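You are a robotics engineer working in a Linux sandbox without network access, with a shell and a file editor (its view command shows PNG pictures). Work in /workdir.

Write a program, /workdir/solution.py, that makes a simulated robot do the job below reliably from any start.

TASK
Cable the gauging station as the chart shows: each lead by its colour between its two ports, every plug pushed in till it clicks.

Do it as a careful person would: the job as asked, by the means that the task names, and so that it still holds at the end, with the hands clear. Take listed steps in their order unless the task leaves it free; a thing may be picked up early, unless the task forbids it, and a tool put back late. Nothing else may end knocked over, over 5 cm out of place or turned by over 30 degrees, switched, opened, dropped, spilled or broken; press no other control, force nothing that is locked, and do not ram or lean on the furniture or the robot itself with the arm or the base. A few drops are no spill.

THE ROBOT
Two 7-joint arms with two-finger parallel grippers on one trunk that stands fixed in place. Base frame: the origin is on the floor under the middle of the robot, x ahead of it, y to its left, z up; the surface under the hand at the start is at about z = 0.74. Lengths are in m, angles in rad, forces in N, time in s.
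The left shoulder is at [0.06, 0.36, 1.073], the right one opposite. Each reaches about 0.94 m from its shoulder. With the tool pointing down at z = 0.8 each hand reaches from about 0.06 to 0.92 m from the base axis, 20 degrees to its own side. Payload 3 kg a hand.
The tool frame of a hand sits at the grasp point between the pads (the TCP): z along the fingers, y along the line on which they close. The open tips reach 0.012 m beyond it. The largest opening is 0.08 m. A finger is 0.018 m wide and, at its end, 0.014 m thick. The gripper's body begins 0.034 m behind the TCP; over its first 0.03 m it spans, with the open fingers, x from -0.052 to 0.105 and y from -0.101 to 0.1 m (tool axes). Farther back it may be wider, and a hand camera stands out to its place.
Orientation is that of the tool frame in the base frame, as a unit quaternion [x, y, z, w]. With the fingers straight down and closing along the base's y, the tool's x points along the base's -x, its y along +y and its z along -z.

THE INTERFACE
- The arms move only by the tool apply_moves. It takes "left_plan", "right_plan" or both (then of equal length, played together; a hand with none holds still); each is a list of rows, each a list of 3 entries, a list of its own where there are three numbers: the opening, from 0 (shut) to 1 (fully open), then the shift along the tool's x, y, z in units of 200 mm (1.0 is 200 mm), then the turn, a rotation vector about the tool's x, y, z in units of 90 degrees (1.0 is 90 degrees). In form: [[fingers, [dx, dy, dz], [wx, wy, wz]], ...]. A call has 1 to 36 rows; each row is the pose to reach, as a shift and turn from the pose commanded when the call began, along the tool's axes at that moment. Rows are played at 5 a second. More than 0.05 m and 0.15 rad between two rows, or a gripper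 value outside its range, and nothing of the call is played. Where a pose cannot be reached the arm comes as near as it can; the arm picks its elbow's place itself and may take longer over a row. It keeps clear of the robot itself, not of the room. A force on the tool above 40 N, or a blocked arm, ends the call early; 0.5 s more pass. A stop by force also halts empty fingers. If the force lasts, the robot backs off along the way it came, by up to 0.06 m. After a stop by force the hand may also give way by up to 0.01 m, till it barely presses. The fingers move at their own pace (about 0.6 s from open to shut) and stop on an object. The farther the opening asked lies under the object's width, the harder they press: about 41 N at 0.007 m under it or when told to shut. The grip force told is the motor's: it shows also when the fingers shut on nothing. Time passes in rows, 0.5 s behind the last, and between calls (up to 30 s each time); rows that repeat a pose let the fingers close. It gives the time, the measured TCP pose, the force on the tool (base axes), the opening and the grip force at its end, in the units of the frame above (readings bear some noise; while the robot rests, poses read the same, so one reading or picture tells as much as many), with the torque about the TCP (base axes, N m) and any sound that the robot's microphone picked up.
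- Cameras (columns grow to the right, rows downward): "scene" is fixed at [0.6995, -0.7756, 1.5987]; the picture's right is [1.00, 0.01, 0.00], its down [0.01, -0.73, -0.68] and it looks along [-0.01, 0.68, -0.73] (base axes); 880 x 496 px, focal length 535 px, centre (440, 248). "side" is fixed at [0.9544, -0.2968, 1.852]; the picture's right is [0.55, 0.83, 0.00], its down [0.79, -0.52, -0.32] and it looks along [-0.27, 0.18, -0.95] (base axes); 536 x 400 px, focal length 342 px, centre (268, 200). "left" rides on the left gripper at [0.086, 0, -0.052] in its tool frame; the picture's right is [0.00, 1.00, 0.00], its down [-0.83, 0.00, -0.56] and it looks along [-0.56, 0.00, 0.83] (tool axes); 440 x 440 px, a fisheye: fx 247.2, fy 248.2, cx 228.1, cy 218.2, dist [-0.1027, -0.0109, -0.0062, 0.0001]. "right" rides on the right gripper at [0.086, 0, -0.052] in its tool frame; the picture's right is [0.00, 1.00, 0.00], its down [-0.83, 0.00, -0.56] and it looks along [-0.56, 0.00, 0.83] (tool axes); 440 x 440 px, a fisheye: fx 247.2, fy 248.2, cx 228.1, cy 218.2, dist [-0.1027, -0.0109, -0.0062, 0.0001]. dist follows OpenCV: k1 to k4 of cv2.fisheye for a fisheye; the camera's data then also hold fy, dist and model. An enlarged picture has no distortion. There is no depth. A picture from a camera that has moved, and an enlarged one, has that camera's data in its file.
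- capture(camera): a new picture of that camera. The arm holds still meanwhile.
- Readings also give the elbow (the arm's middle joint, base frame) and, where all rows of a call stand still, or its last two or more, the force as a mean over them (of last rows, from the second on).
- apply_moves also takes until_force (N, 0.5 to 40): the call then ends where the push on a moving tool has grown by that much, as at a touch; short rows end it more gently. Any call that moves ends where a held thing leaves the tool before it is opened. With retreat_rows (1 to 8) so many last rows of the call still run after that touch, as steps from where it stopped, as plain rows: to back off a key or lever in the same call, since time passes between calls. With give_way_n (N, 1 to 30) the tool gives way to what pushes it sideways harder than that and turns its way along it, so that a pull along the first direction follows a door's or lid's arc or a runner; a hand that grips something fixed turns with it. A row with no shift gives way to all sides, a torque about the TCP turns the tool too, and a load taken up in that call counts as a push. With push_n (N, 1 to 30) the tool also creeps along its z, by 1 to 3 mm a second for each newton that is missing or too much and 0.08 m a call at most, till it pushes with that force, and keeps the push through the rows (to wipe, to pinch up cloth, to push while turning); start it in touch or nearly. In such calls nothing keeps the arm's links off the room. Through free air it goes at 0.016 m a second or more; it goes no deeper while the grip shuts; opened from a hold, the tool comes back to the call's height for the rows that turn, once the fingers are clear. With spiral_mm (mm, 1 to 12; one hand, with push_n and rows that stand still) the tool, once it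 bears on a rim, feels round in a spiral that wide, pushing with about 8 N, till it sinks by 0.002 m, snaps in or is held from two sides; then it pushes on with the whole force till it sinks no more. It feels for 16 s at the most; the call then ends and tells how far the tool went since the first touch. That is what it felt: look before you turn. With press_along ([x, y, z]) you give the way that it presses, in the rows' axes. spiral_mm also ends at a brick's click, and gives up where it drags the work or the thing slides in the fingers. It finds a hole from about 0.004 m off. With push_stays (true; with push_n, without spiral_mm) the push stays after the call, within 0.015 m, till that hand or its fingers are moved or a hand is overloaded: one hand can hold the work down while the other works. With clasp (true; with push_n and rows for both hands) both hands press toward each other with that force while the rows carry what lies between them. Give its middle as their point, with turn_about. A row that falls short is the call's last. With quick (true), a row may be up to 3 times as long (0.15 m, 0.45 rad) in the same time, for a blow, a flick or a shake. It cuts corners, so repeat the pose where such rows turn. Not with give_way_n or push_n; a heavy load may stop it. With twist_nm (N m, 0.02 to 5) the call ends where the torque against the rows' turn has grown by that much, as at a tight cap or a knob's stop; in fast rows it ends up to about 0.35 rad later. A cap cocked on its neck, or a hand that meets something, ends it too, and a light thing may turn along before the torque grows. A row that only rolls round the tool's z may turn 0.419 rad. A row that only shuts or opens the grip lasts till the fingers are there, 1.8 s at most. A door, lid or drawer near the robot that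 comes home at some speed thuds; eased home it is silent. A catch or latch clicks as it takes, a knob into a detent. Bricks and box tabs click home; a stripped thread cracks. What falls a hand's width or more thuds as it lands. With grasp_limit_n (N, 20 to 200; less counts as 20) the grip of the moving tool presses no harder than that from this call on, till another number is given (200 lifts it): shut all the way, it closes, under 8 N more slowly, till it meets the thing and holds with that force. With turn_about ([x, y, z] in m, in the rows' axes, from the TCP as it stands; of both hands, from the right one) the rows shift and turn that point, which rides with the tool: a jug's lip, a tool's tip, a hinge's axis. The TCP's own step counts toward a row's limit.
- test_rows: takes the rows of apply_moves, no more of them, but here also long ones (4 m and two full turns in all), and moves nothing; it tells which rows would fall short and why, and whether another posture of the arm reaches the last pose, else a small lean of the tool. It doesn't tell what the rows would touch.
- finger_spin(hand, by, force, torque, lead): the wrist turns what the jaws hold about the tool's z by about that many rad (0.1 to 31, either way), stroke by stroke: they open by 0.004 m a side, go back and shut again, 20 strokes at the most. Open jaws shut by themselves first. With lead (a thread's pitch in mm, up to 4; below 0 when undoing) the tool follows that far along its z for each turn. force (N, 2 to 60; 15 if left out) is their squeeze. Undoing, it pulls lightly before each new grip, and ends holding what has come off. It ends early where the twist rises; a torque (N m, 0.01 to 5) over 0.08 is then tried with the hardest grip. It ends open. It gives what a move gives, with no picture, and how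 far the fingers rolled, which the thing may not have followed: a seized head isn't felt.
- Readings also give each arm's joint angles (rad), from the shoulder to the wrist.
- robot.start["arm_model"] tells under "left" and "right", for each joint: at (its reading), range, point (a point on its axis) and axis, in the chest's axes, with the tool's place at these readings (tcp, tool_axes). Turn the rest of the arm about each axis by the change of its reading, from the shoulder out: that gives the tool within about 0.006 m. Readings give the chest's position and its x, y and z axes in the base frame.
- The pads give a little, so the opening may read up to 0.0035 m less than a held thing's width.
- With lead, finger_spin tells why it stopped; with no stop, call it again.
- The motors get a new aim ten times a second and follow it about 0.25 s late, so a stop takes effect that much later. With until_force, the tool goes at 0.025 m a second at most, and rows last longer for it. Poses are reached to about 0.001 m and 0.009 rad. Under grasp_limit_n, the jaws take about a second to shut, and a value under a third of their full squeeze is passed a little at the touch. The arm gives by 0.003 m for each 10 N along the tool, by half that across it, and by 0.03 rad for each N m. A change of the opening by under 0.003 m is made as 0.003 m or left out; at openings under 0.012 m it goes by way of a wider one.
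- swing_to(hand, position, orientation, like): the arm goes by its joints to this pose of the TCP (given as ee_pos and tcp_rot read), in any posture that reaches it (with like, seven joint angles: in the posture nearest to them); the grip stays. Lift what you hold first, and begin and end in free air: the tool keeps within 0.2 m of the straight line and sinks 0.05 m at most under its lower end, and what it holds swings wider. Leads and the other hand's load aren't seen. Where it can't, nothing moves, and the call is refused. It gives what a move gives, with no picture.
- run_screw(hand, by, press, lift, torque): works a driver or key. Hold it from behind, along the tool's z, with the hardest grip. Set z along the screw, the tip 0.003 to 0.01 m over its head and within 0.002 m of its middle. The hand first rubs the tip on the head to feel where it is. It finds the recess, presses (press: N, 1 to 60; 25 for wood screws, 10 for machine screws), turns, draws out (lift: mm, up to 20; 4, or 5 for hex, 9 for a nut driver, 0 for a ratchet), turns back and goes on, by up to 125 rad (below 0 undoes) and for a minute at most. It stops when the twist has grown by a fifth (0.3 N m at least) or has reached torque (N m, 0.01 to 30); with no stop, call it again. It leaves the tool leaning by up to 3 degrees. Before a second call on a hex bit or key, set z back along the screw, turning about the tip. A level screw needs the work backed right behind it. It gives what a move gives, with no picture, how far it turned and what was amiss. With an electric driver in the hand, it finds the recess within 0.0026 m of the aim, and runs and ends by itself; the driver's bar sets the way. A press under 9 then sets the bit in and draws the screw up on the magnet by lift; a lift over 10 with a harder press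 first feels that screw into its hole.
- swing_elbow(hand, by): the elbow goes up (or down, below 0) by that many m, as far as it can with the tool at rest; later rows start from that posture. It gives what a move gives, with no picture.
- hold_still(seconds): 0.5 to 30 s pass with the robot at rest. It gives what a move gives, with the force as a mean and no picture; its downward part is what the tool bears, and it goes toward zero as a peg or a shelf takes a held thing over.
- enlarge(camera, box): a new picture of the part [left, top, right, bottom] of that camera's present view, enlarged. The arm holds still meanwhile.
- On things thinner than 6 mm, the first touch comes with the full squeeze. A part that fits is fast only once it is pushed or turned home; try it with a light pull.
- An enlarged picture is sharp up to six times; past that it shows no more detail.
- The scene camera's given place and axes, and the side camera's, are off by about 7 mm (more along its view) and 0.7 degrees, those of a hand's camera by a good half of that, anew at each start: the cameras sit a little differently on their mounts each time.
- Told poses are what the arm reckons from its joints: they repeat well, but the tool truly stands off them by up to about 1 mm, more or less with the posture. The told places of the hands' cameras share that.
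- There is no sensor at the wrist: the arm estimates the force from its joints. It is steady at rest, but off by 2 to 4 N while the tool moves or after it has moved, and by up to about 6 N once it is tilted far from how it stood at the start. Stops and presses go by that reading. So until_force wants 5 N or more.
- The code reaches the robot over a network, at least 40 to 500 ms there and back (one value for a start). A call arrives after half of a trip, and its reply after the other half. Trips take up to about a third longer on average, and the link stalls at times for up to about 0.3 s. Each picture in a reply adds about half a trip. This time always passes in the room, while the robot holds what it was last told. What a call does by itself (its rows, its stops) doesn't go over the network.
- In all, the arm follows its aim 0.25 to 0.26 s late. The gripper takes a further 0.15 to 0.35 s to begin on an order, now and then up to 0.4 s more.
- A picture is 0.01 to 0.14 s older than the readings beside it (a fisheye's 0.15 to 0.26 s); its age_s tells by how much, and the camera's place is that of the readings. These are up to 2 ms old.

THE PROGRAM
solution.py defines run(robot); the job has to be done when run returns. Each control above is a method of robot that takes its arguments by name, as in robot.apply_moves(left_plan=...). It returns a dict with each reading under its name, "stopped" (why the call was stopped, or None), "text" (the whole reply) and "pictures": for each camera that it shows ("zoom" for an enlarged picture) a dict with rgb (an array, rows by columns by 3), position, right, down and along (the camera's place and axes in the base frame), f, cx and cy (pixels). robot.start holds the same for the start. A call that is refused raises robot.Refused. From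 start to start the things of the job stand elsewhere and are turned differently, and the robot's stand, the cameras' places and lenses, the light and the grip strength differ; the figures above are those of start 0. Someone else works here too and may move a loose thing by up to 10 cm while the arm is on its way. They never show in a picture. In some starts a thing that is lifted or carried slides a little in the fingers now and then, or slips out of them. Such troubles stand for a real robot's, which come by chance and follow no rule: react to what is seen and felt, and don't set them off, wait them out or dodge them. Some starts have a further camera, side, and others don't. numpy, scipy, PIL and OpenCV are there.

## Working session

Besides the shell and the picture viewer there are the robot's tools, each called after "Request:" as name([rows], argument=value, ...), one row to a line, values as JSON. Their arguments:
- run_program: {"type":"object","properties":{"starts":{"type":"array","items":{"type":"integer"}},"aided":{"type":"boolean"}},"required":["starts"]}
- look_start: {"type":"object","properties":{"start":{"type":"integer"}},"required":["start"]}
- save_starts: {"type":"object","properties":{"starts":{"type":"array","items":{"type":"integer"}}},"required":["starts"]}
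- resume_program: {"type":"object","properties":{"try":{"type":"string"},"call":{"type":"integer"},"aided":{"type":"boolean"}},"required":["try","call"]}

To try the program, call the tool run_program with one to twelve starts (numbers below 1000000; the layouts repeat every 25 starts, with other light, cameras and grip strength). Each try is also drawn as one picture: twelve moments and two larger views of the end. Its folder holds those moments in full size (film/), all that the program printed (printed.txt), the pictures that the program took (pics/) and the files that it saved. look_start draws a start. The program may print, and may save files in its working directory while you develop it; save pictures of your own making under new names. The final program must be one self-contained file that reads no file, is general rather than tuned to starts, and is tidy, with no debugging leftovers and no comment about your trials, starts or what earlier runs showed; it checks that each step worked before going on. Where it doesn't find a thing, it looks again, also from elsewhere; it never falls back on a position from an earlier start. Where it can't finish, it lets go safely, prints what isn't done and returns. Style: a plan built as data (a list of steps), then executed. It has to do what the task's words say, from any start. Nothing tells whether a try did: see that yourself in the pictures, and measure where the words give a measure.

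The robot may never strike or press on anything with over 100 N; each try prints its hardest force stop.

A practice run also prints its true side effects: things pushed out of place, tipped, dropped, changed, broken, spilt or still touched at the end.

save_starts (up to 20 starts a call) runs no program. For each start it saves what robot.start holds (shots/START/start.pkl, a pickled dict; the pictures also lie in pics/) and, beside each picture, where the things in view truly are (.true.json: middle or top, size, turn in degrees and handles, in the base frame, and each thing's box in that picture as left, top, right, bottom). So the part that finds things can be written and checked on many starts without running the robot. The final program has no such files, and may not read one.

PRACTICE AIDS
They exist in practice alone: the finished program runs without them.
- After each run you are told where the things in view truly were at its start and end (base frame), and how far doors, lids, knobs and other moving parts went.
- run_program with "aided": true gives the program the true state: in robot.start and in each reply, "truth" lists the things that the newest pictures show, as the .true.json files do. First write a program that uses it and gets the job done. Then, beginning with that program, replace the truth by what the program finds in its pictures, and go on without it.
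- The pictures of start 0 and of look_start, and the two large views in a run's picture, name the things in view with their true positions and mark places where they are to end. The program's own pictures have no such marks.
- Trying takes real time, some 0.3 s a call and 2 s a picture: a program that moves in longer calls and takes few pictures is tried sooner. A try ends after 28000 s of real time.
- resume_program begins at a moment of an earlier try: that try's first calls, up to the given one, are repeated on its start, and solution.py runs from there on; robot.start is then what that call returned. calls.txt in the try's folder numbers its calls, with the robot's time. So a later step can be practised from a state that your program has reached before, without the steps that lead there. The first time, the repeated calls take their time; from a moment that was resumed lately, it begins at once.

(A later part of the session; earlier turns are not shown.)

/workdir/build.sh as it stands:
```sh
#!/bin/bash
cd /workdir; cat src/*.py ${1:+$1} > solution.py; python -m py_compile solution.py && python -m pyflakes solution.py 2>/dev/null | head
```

```bash
cd /workdir && cat src/70_job.py
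```

```text
# ------------------------------------------------------------------------------------------------- the job

Step = namedtuple("Step", "colour port")
Task = namedtuple("Task", "cost action arm plug port")

CARRY_HEIGHT, CLEAR_OF_BOXES = 0.075, -0.115
HELD_OPENING = (0.0115, 0.0158)


def shade(plug, port):
    """How much a cord that runs from this port would be in the way of the plug."""
    return np.exp(-((plug.centre[1] - PORTS[port]) / 0.045) ** 2) * (1.0 + 3.0 * ramp(plug.centre[0], -0.13, -0.09))


def apart_from(plug, plugs):
    return [other for other in plugs if np.linalg.norm(other.centre - plug.centre) > 0.01]


class Job:
    def __init__(self, robot):
        self.arms = {hand: Arm(robot, hand, self.listen) for hand in SIDES}
        self.arm = None
        self.plan = []
        self.seated = {}
        self.sights, self.loose = [], []
        self.setbacks, self.shifts = [], dict.fromkeys(COLOURS, 0)
        self.clicked = self.popped = False

    def listen(self, arm):
        self.clicked |= arm.heard("snap")
        self.popped |= arm.heard("pop")

    # Getting about

    def rise(self, arm):
        """Takes the hand up and away from the boxes."""
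        pose = arm.pose
        if pose.p[2] < 0.08:
            arm.move(pose.shifted((0.085 - pose.p[2]) * Z), step=0.01)
        if pose.p[2] < 0.15:
            arm.move(Pose(np.array([min(pose.p[0], -0.09), pose.p[1], 0.17]), pose.r))

    def park(self, arm):
        if not arm.parked:
            self.rise(arm)
            arm.go(arm.station.inverse() @ Pose(np.array([0.42, arm.side * 0.5, 1.08]), attitude()))
            arm.parked = True

    def use(self, arm):
        for other in self.arms.values():
            if other is not arm:
                self.park(other)
        self.arm = arm
        return arm

    def locate(self, hand):
        find_station(self.use(self.arms[hand]))

    # Looking

    def sight(self, view):
        return Sight(view, self.arm, [seated_plug(colour, port) for port, colour in self.seated.items()])

    def look_down(self, target, height, radius):
        self.rise(self.arm)
        self.arm.go(self.arm.pose_over(target, height), opening=FULL_OPENING, rest=2)
        return self.arm.look(target, radius)

    def missing(self, colour):
        return 2 - list(self.seated.values()).count(colour)

    def spot(self, sight):
        """The loose plugs in a sight, each with its score."""
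        return [found for colour in COLOURS if self.missing(colour) for found in spot_plugs(sight, colour)]

    def survey(self):
        """Finds the loose plugs, from more places while some are missing. Gives each with its best sight."""
        self.sights, found = [], []
        for x, y in [(-0.14, 0.13), (-0.14, -0.13), (-0.16, 0.33), (-0.16, -0.3), (-0.26, 0.12), (-0.26, -0.12), (-0.07, 0.0)]:
            self.sights.append(self.sight(self.look_down(np.array([x, self.arm.side * y, 0.0]), 0.34, 0.19)))
            found += [(score, plug, self.sights[-1]) for score, plug in self.spot(self.sights[-1])]
            kept, self.loose = [], []
            for score, plug, sight in sorted(found, key=lambda item: -item[0]):
                wanted = sum(other.colour == plug.colour for other in self.loose) < self.missing(plug.colour)
                if wanted and len(apart_from(plug, self.loose)) == len(self.loose):
                    kept.append((score, plug, sight))
                    self.loose.append(plug)
            if sum(score > 0.62 for score, _, _ in kept) == len(self.plan):
                break
        return [(plug, sight) for _, plug, sight in kept]

    def measure(self, plug, radius):
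        """Looks at the plug from above. Gives it as measured, the sight, and the other plugs there."""
        sight = self.sight(self.look_down(plug.centre, 0.25, radius))
        found = [other for _, other in self.spot(sight)]
        same = [other for other in found if other.colour == plug.colour and np.linalg.norm(other.centre - plug.centre) < 0.018]
        if not same:
            raise Failed("the plug has moved")
        plug = fit_lying([sight], same[0])
        return plug, sight, apart_from(plug, found)

    def inspect(self):
        """Looks at the seated plugs. One that is gone goes back on the plan; one that stands out is pushed home."""
        self.popped = False
        for hand, ports in [("left", list(PORTS)[:3]), ("left", list(PORTS)[3:6]), ("right", list(PORTS)[6:8]), ("right", list(PORTS)[8:])]:
            middle = np.mean([port_point(port) for port in ports], axis=0) - 0.03 * X
            ports = [port for port in ports if port in self.seated]
            if not ports:
                continue
            arm = self.use(self.arms[hand])
            sight = Sight(self.look_down(middle, 0.24, 0.085), arm, boxes=[])
            for port in ports:
                seated = seated_plug(self.seated[port], port)
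                plug = fit_seated(sight, seated)
                present = agreement(sight, plug)[0] > 0.5
                if not present or plug.centre[0] < seated.centre[0] - 0.0025:
                    self.plan.append(Step(self.seated.pop(port), port))
                    if present:
                        self.attempt(Task(0.0, self.push_again, arm, plug, port))

    # Deciding what comes next

    def setbacks_at(self, plug):
        return sum(other.colour == plug.colour and np.linalg.norm(other.centre - plug.centre) < 0.03 for other in self.setbacks)

    def tasks_for(self, plug, sight):
        """What can be done with this plug: plugging it in where its grip is good enough, else making room for it."""
        ports = [step.port for step in self.plan if step.colour == plug.colour]
        others = apart_from(plug, self.loose)
        ranked = firm_grips(plug, Clutter(sight, plug))
        worry = 0.8 * self.setbacks_at(plug)
        tasks, good = [], False
        for arm, port in product(self.arms.values(), ports):
            choice = choose_grip(arm, ranked, others, self.seated, port)
            if choice:
                poor = choice[0] + worry > 1.7 + 0.5 * self.shifts[plug.colour]
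                good |= not poor
                harm = sum(shade(other, port) for other in others)
                if port in READOUT_PORTS:
                    harm += sum(1.5 + 4.0 * ramp(-twin.centre[0], 0.12, 0.2) for twin in others if twin.colour == plug.colour)
                tasks.append(Task(choice[0] + worry + harm + 3.0 * poor, self.plug_in, arm, plug, port))
        for arm in [] if good else self.arms.values():
            if plug.centre[0] > -0.075 and sweep_pose(arm, plug, self.seated):
                in_lane = any(abs(other.centre[1] - plug.centre[1]) < 0.05 and -0.125 < other.centre[0] < plug.centre[0]
                              for other in others)
                tasks.append(Task(1.5 + 2.5 * in_lane + 1.5 * worry, self.sweep, arm, plug, None))
            choice = choose_grip(arm, loose_grips(sight, plug), others, self.seated)
            if choice:
                tasks.append(Task(2.5 + choice[0] + worry, self.shift, arm, plug, None))
        return tasks

    def next_task(self):
        """The task that is easiest now and leaves the least in the way of the rest."""
        def cost(task):
            urgency = (0.3 * sum(shade(task.plug, step.port) for step in self.plan)
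                       + 6.0 * ramp(task.plug.centre[0] - BENCH_EDGE, 0.1, 0.01) ** 2)
            return task.cost - urgency + 0.4 * (task.arm is not self.arm)

        tasks = [task for plug, sight in self.survey() for task in self.tasks_for(plug, sight)]
        if not tasks:
            self.use(next(arm for arm in self.arms.values() if arm is not self.arm))
            raise Failed("no loose plug is within reach")
        return min(tasks, key=cost)

    def free_spot(self, plug):
        """The hand's pose that lays the held plug down where the bench is clear."""
        arm, pose = self.arm, self.arm.pose
        spots = [Plug(plug.colour, np.array([x, plug.centre[1] + by, AXIS_HEIGHT + 0.0015]), yaw, plug.tilt)
                 for x, by, yaw in product(np.arange(-0.2, -0.11, 0.02), np.arange(-0.14, 0.15, 0.02), (-1.1, -0.5, 0.0, 0.5, 1.1))]
        along, across = np.mgrid[-0.04:0.04:0.003, -0.032:0.033:0.003].reshape(2, -1)
        points = np.array([spot.at(along, across) for spot in spots])
        crowding = np.min([np.where(sight.shows(points), sight.view.sample(sight.anything, points), 1.0)
                           for sight in self.sights], axis=0).mean(axis=1)
        anchors = [port_point(port) - 0.05 * X for port, colour in self.seated.items() if colour == plug.colour]

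        def cost(index):
            spot = spots[index]
            return (12 * crowding[index] + 2 * np.linalg.norm(spot.centre - plug.centre) + 0.2 * abs(spot.yaw)
                    + 0.15 * abs(wrap(spot.yaw - plug.yaw)) + 3 * max(abs(spot.centre[1]) - 0.12, 0.0) + self.setbacks_at(spot)
                    + sum(20 * max(np.linalg.norm(spot.at(TAIL) - anchor) - 0.3, 0.0) for anchor in anchors))

        for index in sorted(range(len(spots)), key=cost):
            goal = level_pose(*spots[index].centre, spots[index].yaw) @ level_pose(*plug.centre, plug.yaw).inverse() @ pose
            if arm.reaches(goal) and hand_fits(goal, 0.026, self.seated):
                return goal
        return Pose(np.array([min(pose.p[0], CLEAR_OF_BOXES), pose.p[1], 0.016]), pose.r)

    # Handling a plug

    def hover(self, pose):
        """Brings the open hand over a pose near the bench."""
        above = pose @ level_pose(0.0, 0.0, -0.05, 0.0)
        self.arm.go(Pose(np.array([min(above.p[0], -0.09), above.p[1], 0.15]), above.r))
        self.arm.go(above, step=0.02, rest=2)

    def lower(self, pose):
        """Goes down to the pose, or till the fingers touch. True if they came within 4 mm of it."""
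        if self.arm.move(pose @ level_pose(0.0, 0.0, -0.012, 0.0), step=0.003, until_force=7):
            self.arm.move(pose, step=0.0011, until_force=6)
        return np.linalg.norm(self.arm.pose.p - pose.p) < 0.004

    def grasp(self, place, grip):
        arm = self.arm
        arm.stay(grip.opening)
        self.lower(grip.pose(place))
        if arm.pose.inverse().apply(place.at(grip.along))[2] > FINGER_END:
            raise Failed("the fingers met something")
        arm.stay(0.0, rows=4)
        self.check_hold(0.0012, 0.019)

    def check_hold(self, least, most):
        if not least < self.arm.read("opening") < most:
            raise Failed("the fingers don't hold the plug")

    def carry(self, *goals):
        self.arm.go(*goals, step=0.005, until_force=12)
        self.check_hold(0.0012, 0.019)

    def lay_down(self, plug):
        arm = self.arm
        goal = self.free_spot(plug)
        height = max(arm.pose.p[2], goal.p[2] + 0.04)
        self.carry(*[Pose(np.array([x, y, height]), turn) for x, y, turn in [
            (*arm.pose.p[:2], arm.pose.r), (min(arm.pose.p[0], CLEAR_OF_BOXES), arm.pose.p[1], arm.pose.r), (*goal.p[:2], goal.r)]])
        self.lower(goal)
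        arm.stay(arm.read("opening") + 0.01)

    def sweep(self, plug, _):
        """Draws a plug that lies too near the boxes away from them."""
        arm = self.arm
        plug = self.measure(plug, 0.085)[0]
        pose = sweep_pose(arm, plug, self.seated)
        if pose is None:
            raise Failed("no room behind the plug")
        arm.stay(0.002)
        self.hover(pose)
        arm.go(pose.shifted(0.03 * Z), step=0.004, until_force=8)
        arm.move(pose, step=0.0015, until_force=6)
        start = arm.pose.shifted(0.001 * Z)
        arm.move(start, start.shifted((-0.092 - start.p[0]) * X + 0.002 * Z), step=0.004, until_force=18)
        arm.move(arm.pose.shifted(0.004 * X + 0.004 * Z))

    def shift(self, plug, _):
        """Pulls a plug out from among others and lays it down in the clear."""
        arm = self.arm
        plug, sight, others = self.measure(plug, 0.13)
        spread = 0.5 * self.setbacks_at(plug)
        ranked = sorted(loose_grips(sight, plug), key=lambda item: item[0] + spread * np.random.random())
        choice = choose_grip(arm, ranked, others, self.seated)
        if not choice:
            raise Failed("no room for the fingers")
        _, place, grip = choice
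        self.hover(grip.pose(place))
        self.grasp(place, grip)
        held = plug.moved(arm.pose.inverse())
        ahead = (place.centre - plug.centre) @ plug.axis > -0.008
        self.draw_out(plug.axis if ahead else -heading(place.yaw) * np.sign(place.axis @ (plug.centre - place.centre)), 0.05)
        self.lay_down(plug.moved(arm.pose @ grip.pose(place).inverse()))

    def draw_out(self, direction, distance):
        """Slides what the hand holds along the bench, out from under any cord, as far as there is room."""
        for length in np.arange(distance, 0.0, -0.01):
            goal = self.arm.pose.shifted(length * direction * [1, 1, 0] + 0.003 * Z)
            if goal.p[0] > -0.24 and self.arm.reaches(goal) and hand_fits(goal, 0.014, self.seated):
                return self.carry(goal)

    def plug_in(self, plug, port):
        arm = self.arm
        rough, top, others = self.measure(plug, 0.085)
        clutter = Clutter(top, rough)
        choice = choose_grip(arm, firm_grips(rough, clutter), others, self.seated, port)
        if not choice:
            raise Failed("no room for the fingers")
        grip = choice[2]
        self.hover(grip.pose(rough))
        near = self.sight(arm.look(rough.centre, 0.055))
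        plug = fit_lying([top, near], rough)
        if min(agreement(near, plug)[0] / 0.7, agreement(top, plug)[0] / 0.85) < agreement(top, rough)[0]:
            raise Failed("the plug has moved")
        self.grasp(plug, grip)
        self.check_hold(*HELD_OPENING)
        held = plug.moved(arm.pose.inverse())
        grasped = arm.pose
        if clutter.at(rough, 0.022, grip.opening)[1] > 0.4:
            self.draw_out(-plug.axis, 0.04)
        lifted = arm.pose.shifted(0.035 * Z)
        self.carry(lifted, Pose(np.array([min(lifted.p[0], CLEAR_OF_BOXES), lifted.p[1], CARRY_HEIGHT]), lifted.r))
        self.insert(plug.moved(arm.pose @ grasped.inverse()), port)

    def insert(self, plug, port):
        """Takes the held plug to the port and pushes it in till it clicks."""
        arm = self.arm
        lean = port_lean(arm, arm.pose, plug, port, self.seated) or 0.0
        for force, spiral in [(20, 4), (26, 7)]:
            before = arm.pose
            self.carry(pose_at_port(before, plug, port, lean).shifted([-0.105, 0.0, 0.025]))
            arm.stay(0.0, rows=2)
            self.check_hold(*HELD_OPENING)
            before, plug = arm.pose, plug.moved(arm.pose @ before.inverse())
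            plug = fit_held(Sight(arm.look(plug.centre, 0.04), arm, boxes=[], vividness=0.25), plug, before)
            seat = pose_at_port(before, plug, port, lean)
            self.carry(seat.shifted([-0.033, 0.0, 0.012]), seat.shifted(-0.027 * X))
            self.clicked = False
            arm.move(seat.shifted(-0.0155 * X), step=0.0015, until_force=6)
            if self.push_home(plug.colour, port, force, spiral):
                return
            self.carry(arm.pose.shifted(-0.03 * X))
            plug = plug.moved(arm.pose @ before.inverse())
        self.lay_down(plug)
        raise Failed("the plug did not click")

    def push_home(self, colour, port, force, spiral):
        arm = self.arm
        self.check_hold(*HELD_OPENING)
        arm.stay(0.0, push_n=force, spiral_mm=spiral, press_along=arm.pose.r.inv().apply(X).tolist())
        if self.clicked:
            self.seated[port] = colour
            self.plan.remove(Step(colour, port))
            arm.stay(0.026)
        return self.clicked

    def push_again(self, plug, port):
        """Takes a plug that stands out of its port, draws it and inserts it anew."""
        arm = self.arm
        grip = Grip(-0.008, 0.0, 0.0, 0.026, 0.0)
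        self.hover(grip.pose(plug))
        self.grasp(plug, grip)
        grasped = arm.pose
        arm.go(grasped.shifted(-0.03 * X), step=0.002)
        self.insert(plug.moved(arm.pose @ grasped.inverse()), port)

    def let_go(self):
        """Lowers what the hand may still hold to the bench, and opens it."""
        arm = self.arm
        if arm.opening == 0.0:
            if arm.read("opening") > 0.0012 and arm.pose.p[2] > 0.025:
                pose = arm.pose
                arm.move(pose.shifted(min(CLEAR_OF_BOXES - pose.p[0], 0.0) * X), step=0.005, until_force=12)
                self.lower(arm.pose.shifted((0.018 - arm.pose.p[2]) * Z))
            arm.stay(max(arm.read("opening") + 0.01, 0.02))

    # Working through the plan

    def attempt(self, task):
        try:
            self.use(task.arm)
            task.action(task.plug, task.port)
            if task.port is None:
                self.shifts[task.plug.colour] += 1
                self.setbacks.append(task.plug)
        except Failed as failure:
            print(f"Trying again: {failure}.")
            self.setbacks.append(task.plug)
            self.let_go()

    def connect(self):
        idle = 0
        while self.plan and idle < 12:
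            before = len(self.plan)
            try:
                self.attempt(self.next_task())
                if self.popped or not self.plan:
                    self.inspect()
            except Failed as failure:
                print(f"Trying again: {failure}.")
                idle += 2
            idle = 0 if len(self.plan) < before else idle + 1


WIRING = {"red": ("DIAM", "CH 3"), "yellow": ("LENGTH", "CH 1"), "blue": ("RUN-OUT", "CH 2"),
          "green": ("BORE", "CH 4"), "black": ("DATA", "PRINT")}


def run(robot):
    job = Job(robot)
    job.locate("right")
    job.locate("left")
    job.plan = [Step(colour, port) for colour, ports in WIRING.items() for port in ports]
    job.connect()
    for arm in job.arms.values():
        job.park(arm)
    for step in job.plan:
        print(f"Not done: the {step.colour} lead is not in {step.port}.")
```

```bash
cd /workdir && cat src/30_station.py src/40_plugs.py
```

```text
# --------------------------------------------------------------------------------------- finding the ports

def ring_match(view, centre, half_width, half_height, pitch):
    """How much each point of an upright patch looks like the middle of a port's ring."""
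    def span(half):
        return np.arange(-round(half / pitch), round(half / pitch) + 1) * pitch

    margin = RING_RADII[1] + 0.0025
    points = lattice(centre, np.outer(span(half_height + margin), Z), np.outer(span(half_width + margin), Y))
    patch = view.sample(view.rgb.min(axis=2).astype(np.float32), points)
    radius = np.hypot(*np.meshgrid(span(margin), span(margin)))
    ring = ((radius > RING_RADII[0]) & (radius < RING_RADII[1])).astype(np.float32)
    score = cv2.matchTemplate(patch, cv2.GaussianBlur(ring, (0, 0), 0.0006 / pitch), cv2.TM_CCOEFF_NORMED)
    cut = len(ring) // 2
    return score, points[cut:-cut, cut:-cut]


def spot_rings(view):
    """Places of ring-like marks at the ports' height, with the boxes' fronts taken to face the robot."""
    ahead = view.on_level(np.array(view.rgb.shape[1::-1]) / 2, PORT_HEIGHT)
    rings = []
    for depth in np.arange(-0.15, 0.151, 0.03):
        score, points = ring_match(view, ahead + depth * X, 0.26, 0.03, 0.001)
        peaks = (score > 0.68) & (score == ndimage.maximum_filter(score, 15))
        rings += zip(score[peaks], view.on_level(view.project(points[peaks]), PORT_HEIGHT))
    kept = []
    for _, point in sorted(rings, key=lambda ring: -ring[0]):
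        if all(np.linalg.norm(point - other) > 0.015 for other in kept):
            kept.append(point)
    return np.array(kept).reshape(-1, 3)


def match_port_row(rings):
    """The station's pose that puts most ports on the rings, or None if no pose stands out."""
    ports = np.array([port_point(name) for name in PORTS])
    fits = []
    for first in rings:
        for second in rings:
            along = second - first
            if along[1] < 0.08 or abs(along[0]) > 0.6 * along[1]:
                continue
            turn = Rotation.from_rotvec(np.arctan2(-along[0], along[1]) * Z)
            for port in ports:
                pose = Pose(first - turn.apply(port), turn)
                gaps = np.linalg.norm(pose.apply(ports)[:, None] - rings, axis=2).min(axis=0)
                fits.append((np.maximum(0.0, 1.0 - (gaps / 0.018) ** 2).sum(), pose))
    if not fits:
        return None
    score, best = max(fits, key=lambda fit: fit[0])
    rival = max([other for other, pose in fits if np.linalg.norm(pose.p - best.p) > 0.03], default=0.0)
    return best if score > 4.0 and score > rival + 0.7 else None


def ring_pixel(view, name, reach):
    """Where the view shows the middle of this port's ring, or None."""
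    pitch = 0.0004
    score, points = ring_match(view, port_point(name), reach, reach, pitch)
    row, column = np.unravel_index(score.argmax(), score.shape)
    if score.max() < 0.78 or min(row, column) == 0 or max(row, column) == len(score) - 1:
        return None

    def vertex(before, at, after):
        return pitch * (after - before) / (2 * (2 * at - before - after))

    return view.project(points[row, column] + vertex(*score[row - 1:row + 2, column]) * Z
                        + vertex(*score[row, column - 1:column + 2]) * Y)


def calibrate(arm, pictures, reach):
    """Fits the station's pose and the camera's seat on the hand to the rings in the pictures."""
    sightings = [(picture, port_point(name), pixel) for picture in pictures for name in PORTS
                 for pixel in [ring_pixel(arm.view_of(picture), name, reach)] if pixel is not None]
    if len(sightings) < 2 * len(pictures):
        return False
    spread = np.array([0.005, 0.005, 0.007, 0.007, 0.007, 0.007])

    def misses(values):
        arm.station = level_pose(*values[:4])
        arm.mount_error = Pose(values[4:7], Rotation.from_rotvec(values[7:]))
        errors = [arm.view_of(picture).project(point) - pixel for picture, point, pixel in sightings]
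        return np.r_[np.ravel(errors) / 0.5, values[4:] / spread, (values[2] - BENCH_HEIGHT) / 0.002]

    start = np.r_[arm.station.p, arm.station.r.as_rotvec()[2], arm.mount_error.p, arm.mount_error.r.as_rotvec()]
    fit = least_squares(misses, start, loss="soft_l1", x_scale=0.001, diff_step=None)
    return np.median(np.abs(misses(fit.x))) < 2.0


def find_station(arm):
    """Finds the row of ports from above, then measures it closely from several sides."""
    for forward, sideways in [(0.42, 0.16), (0.42, 0.03), (0.42, 0.3), (0.32, 0.1), (0.52, 0.1), (0.4, -0.1)]:
        arm.station = level_pose(0.0, 0.0, BENCH_HEIGHT, 0.0)
        arm.mount_error = level_pose(0.0, 0.0, 0.0, 0.0)
        camera = np.array([forward, arm.side * sideways, 0.32])
        arm.move(arm.pose_for_camera(camera, attitude(pitch=0.33)), opening=FULL_OPENING, rest=2)
        pictures = [arm.enlarge((0.0, 0.0), 0.55)]
        found = match_port_row(spot_rings(arm.view_of(pictures[0])))
        if found is None:
            continue
        arm.station = arm.station @ found
        if not calibrate(arm, pictures, 0.016):
            continue
        for sideways, distance, yaw, pitch in [(0.15, 0.28, 0.0, -0.1), (0.1, 0.24, -0.6, 0.1), (0.2, 0.24, 0.6, 0.1),
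                                               (0.25, 0.19, 0.0, 0.45), (0.05, 0.19, 0.0, 0.1)]:
            target = np.array([0.0, arm.side * sideways, PORT_HEIGHT])
            arm.move(arm.pose_looking_at(target, distance, attitude(yaw, pitch)), rest=2)
            pictures.append(arm.enlarge((0.0, 0.0), 0.5))
        if calibrate(arm, pictures, 0.012) and calibrate(arm, pictures, 0.003):
            return
    raise Failed("the station's ports were not found")


# --------------------------------------------------------------------------------------- finding the plugs

# Hues in the plane of log(red / green) and log(blue / green). The plugs' pins count as yellow.
HUES = {"red": 0.0, "yellow": -1.35, "green": -2.6, "blue": 2.2}
COLOURS = (*HUES, "black")


def ramp(values, low, high):
    return np.clip((values - low) / (high - low), 0.0, 1.0)


def disc(radius):
    return cv2.getStructuringElement(cv2.MORPH_ELLIPSE, (2 * max(round(radius), 1) + 1,) * 2)


def colour_shares(rgb, hidden, scale, vividness):
    """For each lead's colour, how surely each pixel has it. Colour and brightness are judged against the bench."""
    image = cv2.GaussianBlur(rgb.astype(np.float32), (0, 0), 0.6)
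    logs = np.log(image + 6.0)
    chroma = (logs[..., 0] - logs[..., 1]) + 1j * (logs[..., 2] - logs[..., 1])
    light = image.mean(axis=2)
    pale = (np.abs(chroma) < 0.5) & ~hidden
    level = np.percentile(light[pale], 80) if pale.any() else 255.0
    bench = pale & (light > 0.42 * level)
    if bench.any():
        chroma = chroma - np.median(chroma.real[bench]) - 1j * np.median(chroma.imag[bench])
    weight, window = bench.astype(np.float32), (int(0.05 * scale),) * 2
    local = (cv2.blur(light * weight, window) + 0.01 * level) / (cv2.blur(weight, window) + 0.02)
    nearest = np.argmin([np.abs(wrap(np.angle(chroma) - hue)) for hue in HUES.values()], axis=0)
    vivid = ramp(np.abs(chroma) / vividness, 0.65, 1.35)
    shares = {colour: vivid * (nearest == index) for index, colour in enumerate(HUES)}
    dull = ramp(np.abs(chroma) / vividness, 1.25, 0.85)
    dark = (ramp(light / local, 0.62, 0.38) * dull * ~hidden).astype(np.float32)
    glossy = np.minimum(cv2.morphologyEx(dark, cv2.MORPH_CLOSE, disc(0.003 * scale)), ramp(light / local, 0.9, 0.7) * dull)
    shares["black"] = np.maximum(dark, glossy)
    return {colour: (share * ~hidden).astype(np.float32) for colour, share in shares.items()}


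class Sight:
    """A view sorted by colour, without what the boxes, the seated plugs and the arm's own fingers cover."""

    def __init__(self, view, arm, seated=(), boxes=BOXES + FITTINGS, vividness=0.48):
        self.view = view
        cover = self.blank()
        fingers = [arm.pose.apply(part) for part in finger_blocks(arm.read("opening"))]
        for part in boxes + fingers:
            if ((part - view.pose.p) @ view.pose.r.apply(Z)).min() > 0.01:
                fill_hull(cover, view.project(part), 1)
        for plug in seated:
            draw_plug(cover, view, plug)
        self.hidden = cv2.dilate(cover, np.ones((3, 3), np.uint8), iterations=2) > 0
        self.shares = colour_shares(view.rgb, self.hidden, view.scale, vividness)
        self.anything = np.minimum(sum(self.shares.values()), 1.0)

    def blank(self):
        return np.zeros(self.view.rgb.shape[:2], np.uint8)

    def disc(self, radius):
        return disc(radius * self.view.scale)

    def shows(self, points):
        return self.view.sample((~self.hidden).astype(np.float32), points) > 0.5

    def evidence(self, colour):
        """Per pixel, how much it speaks for that colour: from -1 to 1, and little where other things may cover it."""
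        share = self.shares[colour]
        return np.where(self.hidden, 0.0, 2 * share - 1 + 0.8 * (self.anything - share)).astype(np.float32)


def patch(along, across, weight):
    points = np.array([(a, side * c) for a in along for c in across for side in (-1, 1)]) / 1000.0
    return np.column_stack([points, np.full(len(points), weight / len(points))])


# Points about a lying plug, along and across it in mm, and how much the lead's colour or gold counts there.
LEAD_PATTERN = np.vstack([patch(range(-17, 8, 3), (1.5, 5.5), 0.36), patch(range(-38, -19, 3), (1.2,), 0.10),
                          patch((10, 13, 16), (1.5, 5), -0.12), patch(range(-16, 8, 4), (9.5,), -0.10),
                          patch((-31, -28, -25), (6.5,), -0.06)])
PIN_PATTERN = np.vstack([patch((21, 23.5, 26, 28.5), (1, 2.8), 0.18), patch((22, 26, 30), (6.5,), -0.03),
                         patch((14, 17, 33), (1.5,), -0.05)])


def spot_plugs(sight, colour):
    """The plugs of that colour that lie on the bench in this sight, each with its score, best first."""
    view = sight.view
    layers = [(sight.evidence(colour), LEAD_PATTERN), (sight.evidence("yellow"), PIN_PATTERN)]

    def scores(centres, yaw):
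        plug = Plug(colour, np.zeros(3), yaw, 0.0)
        return sum(view.sample(layer, lattice(0.0, centres, plug.at(*pattern[:, :2].T))) @ pattern[:, 2]
                   for layer, pattern in layers)

    kernel = sight.disc(0.006).astype(np.float32)
    thick = cv2.filter2D(sight.shares[colour], -1, kernel / kernel.sum()) > 0.56
    stride = max(round(0.0015 * view.scale), 1)
    centres = view.on_level(np.argwhere(thick[::stride, ::stride])[:, ::-1] * stride, AXIS_HEIGHT)
    centres = centres[(centres[:, 0] > BENCH_EDGE - 0.012) & (centres[:, 0] < -0.006)][:20000]
    if not len(centres):
        return []
    yaws = np.linspace(-np.pi, np.pi, 60, endpoint=False)
    table = np.array([scores(centres, yaw) for yaw in yaws])
    best, found = table.max(axis=0), []
    while best.max() > 0.42 and len(found) < 6:
        index = best.argmax()

        def unpack(steps):
            return centres[index] + 0.001 * np.r_[steps[:2], 0.0], yaws[table[:, index].argmax()] + 0.04 * steps[2]

        fit = descend(lambda steps: -scores(unpack(steps)[0][None], unpack(steps)[1])[0], 3)
        plug = Plug(colour, *unpack(fit.x), 0.0)
        found.append((-fit.fun, plug))
        offsets = centres - plug.at(-0.005)
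        along = offsets @ plug.axis
        best[(np.abs(along) < 0.03) & (np.linalg.norm(offsets - np.outer(along, plug.axis), axis=1) < 0.009)] = 0.0
        best[index] = 0.0
    return sorted(found, key=lambda item: -item[0])


def descend(cost, count):
    simplex = np.vstack([np.zeros(count), np.eye(count)])
    return minimize(cost, simplex[0], method="Nelder-Mead",
                    options={"initial_simplex": simplex, "xatol": 0.05, "fatol": np.inf, "maxfev": 100 * count})


def plug_scorer(sight, colour):
    """A function that tells how much of the sight a plug explains, in shares of a plug's area."""
    lead, pin = sight.evidence(colour), sight.evidence("yellow")
    thick = cv2.morphologyEx(((lead > 0) | sight.hidden).astype(np.uint8), cv2.MORPH_OPEN, sight.disc(0.0031))
    lead[(lead > 0) & (cv2.dilate(thick, sight.disc(0.001)) == 0)] = 0.0

    def score(plug):
        labels = draw_plug(sight.blank(), sight.view, plug)
        return sum(weight * cv2.mean(layer, mask)[0] * cv2.countNonZero(mask)
                   for weight, layer, mask in [(1.0, lead, cv2.compare(labels, LEAD, cv2.CMP_EQ)),
                                               (2.0, pin, cv2.compare(labels, PIN, cv2.CMP_EQ))])

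    return score


def agreement(sight, plug):
    """The shares of the plug's body and of its pin that the sight shows in the right colours."""
    labels = draw_plug(sight.blank(), sight.view, plug) * ~sight.hidden
    return tuple(float(sight.shares[colour][labels == part].sum() / max((labels == part).sum(), 20))
                 for part, colour in [(LEAD, plug.colour), (PIN, "yellow")])


def fit_plug(sights, vary, starts, stiffness):
    """The plug vary(steps) that explains the sights best. The stiffness holds each step back."""
    first = vary(np.zeros(len(stiffness)))
    scorers = [(plug_scorer(sight, first.colour), max(np.count_nonzero(draw_plug(sight.blank(), sight.view, first)), 1))
               for sight in sights]

    def cost(steps):
        plug = vary(steps)
        return stiffness @ steps ** 2 - sum(score(plug) / area for score, area in scorers)

    steps = min(np.array(starts, float), key=cost)
    for _ in range(2):
        steps = steps + descend(lambda more: cost(steps + more), len(steps)).x
    return vary(steps)


def fit_lying(sights, plug):
    """Fits a plug that lies on the bench; with several sights also how high and how tilted it lies."""
    def vary(steps):
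        along, across, yaw, height, tilt = np.r_[steps, 0.0, 0.0][:5]
        return Plug(plug.colour, plug.at(0.001 * along, 0.001 * across) + 0.001 * height * Z,
                    plug.yaw + 0.03 * yaw, plug.tilt + 0.03 * tilt)

    stiffness = np.array([1e-4, 1e-4, 1e-4, 2e-3, 2e-3])[:3 if len(sights) == 1 else 5]
    return fit_plug(sights, vary, [0 * stiffness], stiffness)


def fit_held(sight, plug, pose):
    """Fits a plug that may have slid or turned between the fingers of a hand at this pose."""
    def vary(steps):
        slide = Pose(0.001 * steps[:3] * [2.0, 0.5, 1.0], Rotation.from_rotvec([0.0, 0.03 * steps[3], 0.01 * steps[4]]))
        return plug.moved(pose @ slide @ pose.inverse())

    starts = list(product((-6, -3, 0, 3, 6), [0], (-3, 0, 3), range(-12, 13, 4), [0]))
    return fit_plug([sight], vary, starts, np.array([1.5e-3, 1e-3, 3e-4, 7e-4, 1e-3]))


def fit_seated(sight, plug):
    """Fits a plug that may stand out of its port."""
    def vary(steps):
        return plug._replace(centre=plug.centre + 0.001 * np.r_[steps, 0.0])

    return fit_plug([sight], vary, [(out, 0) for out in range(-12, 1, 3)], np.array([1e-4, 2e-3]))


def trace_cord(sight, plug):
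    """Places along the cord behind the plug, each with the heading that leads back to the plug."""
    point, yaw = plug.at(TAIL) * [1, 1, 0] + CORD_RADIUS * Z, plug.yaw
    turns, places, lost = np.linspace(-0.5, 0.5, 21), [], 0
    for _ in range(30):
        rays = np.array([-heading(yaw + turn) for turn in turns])
        ahead = point + rays[:, None] * np.arange(0.002, 0.013, 0.002)[:, None]
        seen = sight.view.sample(sight.shares[plug.colour], ahead).mean(axis=1)
        seen = ndimage.uniform_filter1d(seen, 5) - 0.2 * turns ** 2
        lost = lost + 1 if seen.max() < 0.5 else 0
        if lost > 4:
            break
        yaw = wrap(yaw + turns[seen.argmax()])
        point = point - 0.005 * heading(yaw)
        if not lost:
            places.append(Plug(plug.colour, point, yaw, 0.0))
    return places
```

```bash
cd /workdir && cat src/50_grips.py; cat dev_log.py; cat summ.py; cat dev.py; ./build.sh dev_log.py
```

```text
# ---------------------------------------------------------------------------------------- choosing a grip

# Points on the gripper's body, its camera and the wrist, in the tool frame.
HAND = np.vstack([block((-x, 0.0, x), np.linspace(-0.1, 0.1, 41), [z])
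                  for x, z in [(0.018, -0.0375), (0.022, -0.05), (0.026, -0.064), (0.031, -0.1)]]
                 + [block((-0.052, -0.041, -0.031), (-0.018, 0.0, 0.018), (-0.085, -0.048)),
                    block((0.079, 0.098, 0.117), (-0.013, 0.0, 0.013), (-0.081, -0.043)),
                    lattice(0.0, np.outer((-0.11, -0.15, -0.19), Z),
                            0.05 * np.array([heading(angle) for angle in np.arange(16) * np.pi / 8])).reshape(-1, 3)])


def finger_points(opening):
    """Points on the ends and along the edges of both fingers, in the tool frame."""
    across = opening / 2 + np.linspace(0.0, FINGER_THICKNESS, 4)
    ends = block(np.linspace(-FINGER_HALF_WIDTH, FINGER_HALF_WIDTH, 5), np.r_[across, -across], [FINGER_END])
    return np.vstack([ends] + [part[:4] + share * (part[4:] - part[:4])
                               for part in finger_blocks(opening) for share in (0.33, 0.67, 1.0)])


def gap_to_blocks(points, blocks):
    blocks = np.array(blocks)
    beyond = np.maximum(blocks.min(axis=1) - points[:, None], points[:, None] - blocks.max(axis=1))
    return (np.linalg.norm(np.maximum(beyond, 0.0), axis=2) + np.minimum(beyond.max(axis=2), 0.0)).min()


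def gap_to_plug(points, plug):
    """The least distance from the points to the plug's surface."""
    ends = np.array([end for section in SECTIONS for end in section[1:]])
    spine = np.arange(TAIL, TIP, 0.002)
    radii = np.interp(spine, *ends.T)
    return (np.linalg.norm(points[:, None] - plug.at(spine), axis=2) - radii).min()


def hand_fits(pose, opening, ports):
    """Whether the hand keeps clear of the station, of the plugs in these ports and, but for its fingers, of the bench."""
    body, fingers = pose.apply(HAND), pose.apply(finger_points(opening))
    plugs = [block((-0.058, 0.0), PORTS[port] + np.array([-0.009, 0.009]), (0.0, 0.043)) for port in ports]
    return body[:, 2].min() > 0.018 and gap_to_blocks(np.vstack([body, fingers]), BOXES + FITTINGS + plugs) > 0.002


class Grip(namedtuple("Grip", "along lean pitch opening gap")):
    """Where the fingers take a plug, how the hand is tilted, how far it opens and how high its tips stay."""

    def pose(self, plug):
        turn = attitude(plug.yaw, self.pitch + plug.tilt, self.lean)
        up = attitude(plug.yaw, plug.tilt, self.lean).apply(-Z)
        point = plug.at(self.along)
        tips = block((-FINGER_HALF_WIDTH, FINGER_HALF_WIDTH), np.array([-1, 1]) * (self.opening / 2 + FINGER_THICKNESS),
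                     [FINGER_END])
        lowest = point[2] + turn.apply(tips)[:, 2].min()
        return Pose(point + max((self.gap - lowest) / up[2], 0.005) * up, turn)

    def depth(self, plug):
        """How far the fingers' ends reach past the plug's axis."""
        return FINGER_END / np.cos(self.pitch) - np.linalg.norm(self.pose(plug).p - plug.at(self.along))


def pose_at_port(pose, plug, port, lean=0.0):
    """The hand's pose that seats the plug, which it holds as it does at the given pose."""
    def frame(plug, lean):
        return Pose(plug.centre, Rotation.from_euler("ZYX", [plug.yaw, -plug.tilt, lean]))

    down = frame(plug, 0.0).r.inv().apply(pose.r.apply(Z))
    return frame(seated_plug(plug.colour, port), lean) @ frame(plug, np.arctan2(down[1], -down[2])).inverse() @ pose


def port_lean(arm, pose, plug, port, taken):
    """The least lean of the hand with which this arm can seat the plug, or None."""
    for lean in np.radians([0, 5, 10, 14]) * -arm.side:
        goal = pose_at_port(pose, plug, port, lean)
        if arm.reaches(goal.shifted(0.005 * X)) and hand_fits(goal, 0.026, taken):
            return lean
    return None


class Clutter:
    """What a sight from above shows on and beside a plug."""

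    def __init__(self, sight, plug):
        own = draw_plug(sight.blank(), sight.view, plug, swell=0.0015) > 0
        body = draw_plug(sight.blank(), sight.view, plug, swell=-0.0015) == LEAD
        shares = dict(sight.shares, black=cv2.morphologyEx(sight.shares["black"], cv2.MORPH_OPEN, sight.disc(0.0015)))
        foreign = sum(share for colour, share in shares.items() if colour != plug.colour)
        self.view = sight.view
        self.beside = np.minimum(sum(shares.values()), 1.0) * ~own
        self.upon = np.minimum(foreign, 1.0) * body

    def at(self, place, along, opening):
        """How many cords lie under or between fingers that open so far there, and how surely one crosses there."""
        across = np.arange(-30, 31) / 1000.0
        points = place.at(*np.meshgrid(along + np.arange(-10, 11) / 1000.0, across, indexing="ij"))
        beside = self.view.sample(self.beside, points).sum(axis=0)
        swept = (np.abs(across) > 0.0045) & (np.abs(across) <= opening / 2 + FINGER_THICKNESS)
        flanks = [beside[np.abs(side * across - 0.011) < 0.0025].sum() / 22 for side in (-1, 1)]
        return beside[swept].sum() / 90, min(max(min(flanks), self.view.sample(self.upon, points).sum() / 45), 1.0)


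def rank_grips(place, clutter, alongs):
    """The ways to take hold at these places along a plug or cord, each with its cost, best first."""
    away = -1.0 if np.sin(place.yaw) > 0 else 1.0
    ranked = []
    for opening in (0.026, 0.020):
        crowding = [clutter.at(place, along, opening) for along in alongs]
        for lean, pitch, gap in product(np.radians([0, 5, 8, 10, 12, 14]), np.radians([0, 8, 15]), (0.0, 0.0015, 0.0048)):
            grip = Grip(np.median(alongs), away * lean, pitch, opening, gap)
            depth = grip.depth(place)
            cost = 2.0 * ramp(depth, 0.005, 0.0) ** 2 + lean + 2 * pitch + 0.2 * (opening < 0.026) + 0.2 * (gap == 0.0)
            ranked += [(cost + 30 * abs(along - grip.along) + (0.3 if gap > 0.004 else 1.5) * min(beside, 1.5) + 2.5 * crossing,
                        place, grip._replace(along=along))
                       for along, (beside, crossing) in zip(alongs, crowding) if depth > 0.0005]
    return sorted(ranked, key=lambda item: item[0])


def firm_grips(plug, clutter):
    """The ranked grips by which a plug can be pushed into a port."""
    return rank_grips(plug, clutter, np.arange(-14, 5, 3) / 1000.0)


def loose_grips(sight, plug):
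    """The ranked grips by which a plug can be pulled aside: anywhere from its pin to its cord, either way round."""
    clutter = Clutter(sight, plug)
    places = [Plug(plug.colour, plug.at(along), plug.yaw, 0.0) for along in (0.029, 0.013, 0.005, -0.004, -0.013, -0.022)]
    ranked = [(cost + 8 * np.linalg.norm(place.centre - plug.centre), turned, grip)
              for place in places + trace_cord(sight, plug)[3::2]
              for turned in (place, place._replace(yaw=wrap(place.yaw + np.pi)))
              for cost, _, grip in rank_grips(turned, clutter, [0.0])]
    return sorted(ranked, key=lambda item: item[0])


def choose_grip(arm, ranked, others, taken, port=None):
    """The first of the ranked grips that this arm can make, and seat the plug with if a port is named; else None."""
    leans = {}
    for cost, place, grip in ranked:
        pose = grip.pose(place)
        if not arm.reaches(pose):
            continue
        if port:
            if grip.pitch not in leans:
                leans[grip.pitch] = port_lean(arm, pose, place, port, taken)
            if leans[grip.pitch] is None:
                continue
        fingers = pose.apply(finger_points(grip.opening))
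        if hand_fits(pose, grip.opening, taken) and all(
                gap_to_plug(fingers, other) > (0.001 if port else -0.0015)
                for other in others if np.linalg.norm(other.centre - pose.p) < 0.08):
            return cost, place, grip
    return None


def sweep_pose(arm, plug, taken):
    """Where the shut fingers fit between the plug and the boxes, to draw it away from them; else None."""
    options = []
    for x, along in product(np.arange(-0.014, plug.centre[0] + 0.008, -0.003), (-0.003, -0.015, 0.01, -0.025, 0.022)):
        pose = Pose(np.array([x, plug.at(along)[1], 0.0155]), attitude(pitch=0.26))
        if arm.reaches(pose) and hand_fits(pose, 0.0, taken):
            gap = gap_to_plug(pose.apply(finger_points(0.0)), plug)
            options.append((0.2 * abs(along + 0.003) - min(gap, 0.003), pose))
    return min(options, key=lambda option: option[0])[1] if options else None




# ---- development wrapper
import pickle,time,traceback,functools
_run=run
LOG=[]
def _mm(v): return '['+' '.join('%.1f'%(1000*x) for x in v)+']'
def _pl(p): return '%s%s y%.0f t%.1f'%(p.colour,_mm(p.centre),np.degrees(p.yaw),np.degrees(p.tilt))
def run(robot):
    G=globals(); state={'calls':0,'truth':None,'job':None}
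    out=open('trace.txt','w')
    def say(*a): out.write(' '.join(map(str,(state['calls'],)+a))+'\n'); out.flush()
    G['say']=say; import builtins; G['print']=lambda *a: (say('NOTE',*a) if str(a[0]).startswith('Trying') else builtins.print(*a))
    class R:
        def __getattr__(s,n):
            f=getattr(robot,n)
            if not callable(f) or n=='Refused': return f
            def g(*a,**k):
                r=f(*a,**k); state['calls']+=1
                if r.get('truth'): state['truth']=r['truth']
                h=[l for l in r['text'].splitlines() if l.startswith('heard') or 'first touch' in l or 'out of reach' in l]
                if r.get('stopped') or h:
                    hand='left' if 'left_plan' in k else 'right'
                    import re
                    st=re.sub(r'; the commanded.*|stopped in | \((left|right) hand\)','',r.get('stopped') or '').replace('the force on the tool changed by as much as was asked','touch').replace('it sank and bears again, or is held from two sides','sank')
                    hh=' '.join(re.sub(r'the (left|right) tool went since the first touch','went',l)[:130 if 'reach' in l else 60] for l in h)
                    say('   !',st[:110],hh,'F',np.round(r.get(hand+'_contact_force',[0]),0))
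                return r
            return g
    ov=Arm.view_of; ol=Arm.look
    def look(s,t,r):
        v=ol(s,t,r); job=state['job']
        import inspect
        tag=[f.function for f in inspect.stack()[1:] if f.function not in('g','look_down')][0]
        LOG.append(dict(tag=tag,call=state['calls'],hand=s.hand,png=cv2.imencode('.png',v.rgb)[1],cam=(v.pose.p,v.pose.r.as_quat()),focal=v.focal,scale=v.scale,centre=v.centre,
            pose=(s.pose.p,s.pose.r.as_quat()),opening=s.read('opening'),seated=dict(job.seated),station=(s.station.p,s.station.r.as_quat()),truth=state['truth'],fits=[]))
        return v
    Arm.look=look
    def truth_of(p):
        if not state['truth']: return ''
        st=state['job'].arm.station.inverse(); tr=state['truth']; tr=tr['things'] if isinstance(tr,dict) else tr
        c=[(np.linalg.norm(st.apply(t['centre'])-p.centre),t) for t in tr if t['name']==p.colour+' plug']
        if not c: return ''
        t=min(c,key=lambda x:x[0])[1]
        return 'err'+_mm(p.centre-st.apply(t['centre']))+' tilt %s'%t.get('tilt')
    def wrapf(name,fmt):
        f=G[name]
        def g(*a,**k):
            r=f(*a,**k); fmt(r,*a,**k); return r
        G[name]=g
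    def wrapm(name,fmt,before=None):
        if not hasattr(Job,name): return
        f=getattr(Job,name)
        def g(*a,**k):
            if before: before(*a,**k)
            try: r=f(*a,**k)
            except Failed as e:
                if not getattr(e,'said',0): say('  FAILED in',name,e,'op %.1f'%(1000*a[0].arm.read('opening')),_mm(a[0].arm.pose.p)); e.said=1
                raise
            if fmt: fmt(r,*a,**k)
            return r
        g.__name__=name; setattr(Job,name,g)
    def f_ly(r,sights,plug):
        LOG[-1]['fits'].append(tuple(r)); say('  fit%d'%len(sights),_pl(r),'agree',np.round(agreement(sights[-1],r),2),truth_of(r))
    def f_held(r,sight,plug,pose):
        LOG[-1]['fits'].append(tuple(r)); LOG[-1]['prior']=tuple(plug); say('  held d',_mm(r.centre-plug.centre),'tip',_mm(r.at(TIP)-plug.at(TIP)),'t%.1f'%np.degrees(r.tilt),'agree',np.round(agreement(sight,r),2),truth_of(r))
    wrapf('fit_lying',f_ly); wrapf('fit_held',f_held)
    oi=Job.__init__
    def init(s,r): oi(s,r); state['job']=s
    Job.__init__=init
    def f_sv(r,job,*a): LOG[-1]['fits']+=[tuple(p) for p in job.loose]
    wrapm('survey',f_sv)
    wrapm('next_task',lambda r,job,*a: say('PICK',r.action.__name__,r.port or '',r.arm.hand,_pl(r.plug),'c%.1f'%r.cost,'loose %d/%d'%(len(job.loose),len(job.plan)),'views',len(job.sights),'t',round(job.arm.reading['clock'])))
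    def b_grasp(job,plug,g): say('  grip s%.0f lean%.0f pitch%.0f op%.0f gap%.1f depth%.1f'%(1000*g.along,np.degrees(g.lean),np.degrees(g.pitch),1000*g.opening,1000*g.gap,1000*g.depth(plug)),_mm(plug.centre) if g.along==0 else '')
    def f_grasp(r,job,plug,g): say('  off',_mm(job.arm.pose.p-g.pose(plug).p),'op %.1f'%(1000*job.arm.read('opening')))
    wrapm('grasp',f_grasp,b_grasp)
    wrapm('draw_out',None,lambda job,d,l: say('  draw_out',l))
    wrapm('free_spot',lambda r,job,p: say('  spot',_mm(r.p)))
    def f_seat(r,sight,plug): LOG[-1]['fits'].append(tuple(r)); say('  seat',r.colour,_mm(r.centre-plug.centre),np.round(agreement(sight,r),2))
    wrapf('fit_seated',f_seat)
    for n in ['plug_in','sweep','shift','carry','push_home','inspect','measure','insert','hover','lay_down','look_down','push_again']: wrapm(n,None)
    G.get('dev_more',lambda *a:None)(say,wrapf,wrapm)
    t0=time.time()
    try: _run(R())
    except Exception: print("CRASH"); say(traceback.format_exc())
    finally:
        pickle.dump(LOG,open('log.pkl','wb'))
        print('seated',len(state['job'].seated),'calls',state['calls'],'real',round(time.time()-t0))
import sys,glob,re
for d in sorted(glob.glob(f'/workdir/runs/{sys.argv[1]}*'),key=lambda d:(d[:18],int(d.split('start')[-1]))):
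    try: L=open(d+'/trace.txt').read().splitlines()
    except: print(d,'no trace'); continue
    print('==',d.split('/')[-1],'picks',sum('PICK' in l for l in L),'snaps',sum('snap' in l for l in L))
    S=[re.findall(r'-?[0-9.]+',l)[1:] for l in L if ' seat ' in l]
    if S: print('   seats x',min(float(s[0]) for s in S),max(float(s[0]) for s in S),'agree',min(float(s[3]) for s in S),'n',len(S))
    blocks=[[]]
    for l in L:
        if 'PICK' in l: blocks.append([])
        blocks[-1].append(l)
    n=0
    for b in blocks:
        t='\n'.join(b)
        odd='FAILED' in t or 'pop' in t or 'Error' in t or 'NOTE' in t or t.count('held d')>1 or ('PICK' in t and 'snap' not in t) or any('!' in l and 'touch' not in l and 'sank' not in l for l in b)
        if odd:
            for l in b:
                if 'fit1' in l or ' seat ' in l or 'NOTE' in l or ('fit2' in l and len(sys.argv)<3): continue
                n+=1
                if n<=int(sys.argv[3] if len(sys.argv)>3 else 16): print(re.sub(r' +',' ',l)[:150])
import pickle,glob,json,sys,importlib,types
import numpy as np,cv2
exec(''.join(open(f).read() for f in sorted(glob.glob('/workdir/src/*.py'))))
np.set_printoptions(precision=4,suppress=True,linewidth=160)
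def grid(ims,cols,size=None):
    ims=[cv2.resize(i,size,interpolation=cv2.INTER_AREA) if size else i for i in ims]
    while len(ims)%cols: ims.append(np.zeros_like(ims[0]))
    return np.vstack([np.hstack(ims[i:i+cols]) for i in range(0,len(ims),cols)])
def save(im,name='a'): cv2.imwrite(f'/workdir/v/{name}.png',im[:,:,::-1] if im.ndim==3 else im)
def collected(d):
    log,cal=pickle.load(open(d+'/log.pkl','rb')); out={}
    for h,q,p,r in log:
        if h not in cal: continue
        c=cal[h]; st=Pose(c[0],Rotation.from_rotvec(c[1])); me=Pose(c[2],Rotation.from_rotvec(c[3]))
        out.setdefault(h,[]).append(View(cv2.imdecode(q['rgb'],1),st.inverse()@camera_pose(q)@me,q['f'],np.array([q['cx'],q['cy']])))
    return out,cal
def stat(d):
    V,cal=collected(d)
    for h in cal:
        c=cal[h]; e={}
        for v in V[h][:c[4] if h=='left' else c[4]-len(V['left'])]:
            for n in PORTS:
                px=ring_pixel(v,n,0.004)
                if px is not None: e.setdefault(n,[]).append((px-v.project(port_point(n)))/v.focal*np.linalg.norm(v.pose.p-port_point(n))*1000)
        al=np.vstack(list(e.values()))
        print(d[-7:],h[0],len(V[h]),c[0],round(np.degrees(c[1][2]),1),np.round(c[2]*1000,1),len(al),np.round(al.std(0),2),'worst port',round(max(np.abs(np.mean(x,0)).max() for x in e.values()),2))
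class FakeArm:
    def __init__(s,pose,op): s.pose,s.op=pose,op
    def read(s,n): return s.op
def overlay(sight,plugs=()):
    cols={'red':(255,0,0),'yellow':(255,255,0),'green':(0,255,0),'blue':(0,0,255),'black':(0,0,0)}
    im=np.full(sight.view.rgb.shape,200.0)
    for c,s in sight.shares.items(): im=im*(1-s[...,None])+s[...,None]*np.array(cols[c])
    im[sight.hidden]=(120,100,140)
    im=im.astype(np.uint8); raw=sight.view.rgb.copy()
    for p in plugs:
        lab=draw_plug(sight.blank(),sight.view,p)
        e=cv2.morphologyEx(lab,cv2.MORPH_GRADIENT,np.ones((2,2),np.uint8))>0
        raw[e]=(255,0,255)
    return raw,im
def truth(s):
    th={}
    for f in glob.glob(f'/workdir/shots/{s%25}/pics/*.true.json'):
        for t in json.load(open(f))['things']:
            if 'plug' in t['name']: th[(t['name'],tuple(t['centre']))]=t
    return list(th.values())

def load(run):
    L=pickle.load(open(glob.glob(f'/workdir/runs/{run}')[0]+'/log.pkl','rb'))
    for e in L:
        e['view']=View(cv2.imdecode(e['png'],1),Pose(e['cam'][0],Rotation.from_quat(e['cam'][1])),e['focal'],e['centre'],e.get('scale') or e['focal']/{'survey':0.33,'look_down_on':0.24,'take':0.13,'plug_in':0.1}[e['tag']])
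        e['arm']=FakeArm(Pose(e['pose'][0],Rotation.from_quat(e['pose'][1])),e['opening'])
        e['plugs']=[Plug(*f) for f in e['fits']]
    return L
def sight_of(e,**k):
    if e['opening']<0.017 and 'boxes' not in k: k={'boxes':[],'vividness':0.25,**k}
    if e['tag']=='inspect': return Sight(e['view'],e['arm'],boxes=[])
    return Sight(e['view'],e['arm'],[seated_plug(c,p) for p,c in e['seated'].items()] if e['opening']>=0.017 else (),**k)
def show(items,cols=4,size=330,seg=False,name='a'):
    ims=[]
    for e in items:
        raw,im=overlay(sight_of(e),e['plugs'])
        raw=cv2.resize(raw,(size,size),interpolation=cv2.INTER_AREA); cv2.putText(raw,f"{e['call']} {e['tag'][:9]}",(3,14),0,0.45,(255,0,0),1)
        ims.append(raw)
        if seg: ims.append(cv2.resize(im,(size,size),interpolation=cv2.INTER_AREA))
    save(grid(ims,min(cols,len(ims))),name)
def between(L,a,b,tag=''): return [e for e in L if a<=e['call']<=b and e['tag'].startswith(tag)]
def true_plug(e,p):
    st=Pose(e['station'][0],Rotation.from_quat(e['station'][1])).inverse(); tr=e['truth']; tr=tr['things'] if isinstance(tr,dict) else tr
    t=min([t for t in tr if t['name']==p.colour+' plug'],key=lambda t:np.linalg.norm(st.apply(t['centre'])-p.centre))
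    return st.apply(t['centre']),np.radians(t['tilt']-90)
def offline_job(e,plan=None):
    st=pickle.load(open('/workdir/shots/0/start.pkl','rb'))
    job=Job(types.SimpleNamespace(start=st))
    for a in job.arms.values(): a.station=Pose(e['station'][0],Rotation.from_quat(e['station'][1]))
    job.arm=job.arms[e['hand']]; job.seated=dict(e['seated'])
    job.plan=[Step(c,p) for c,ps in {"red": ("DIAM", "CH 3"), "yellow": ("LENGTH", "CH 1"), "blue": ("RUN-OUT", "CH 2"),"green": ("BORE", "CH 4"), "black": ("DATA", "PRINT")}.items() for p in ps if p not in job.seated]
    return job
```

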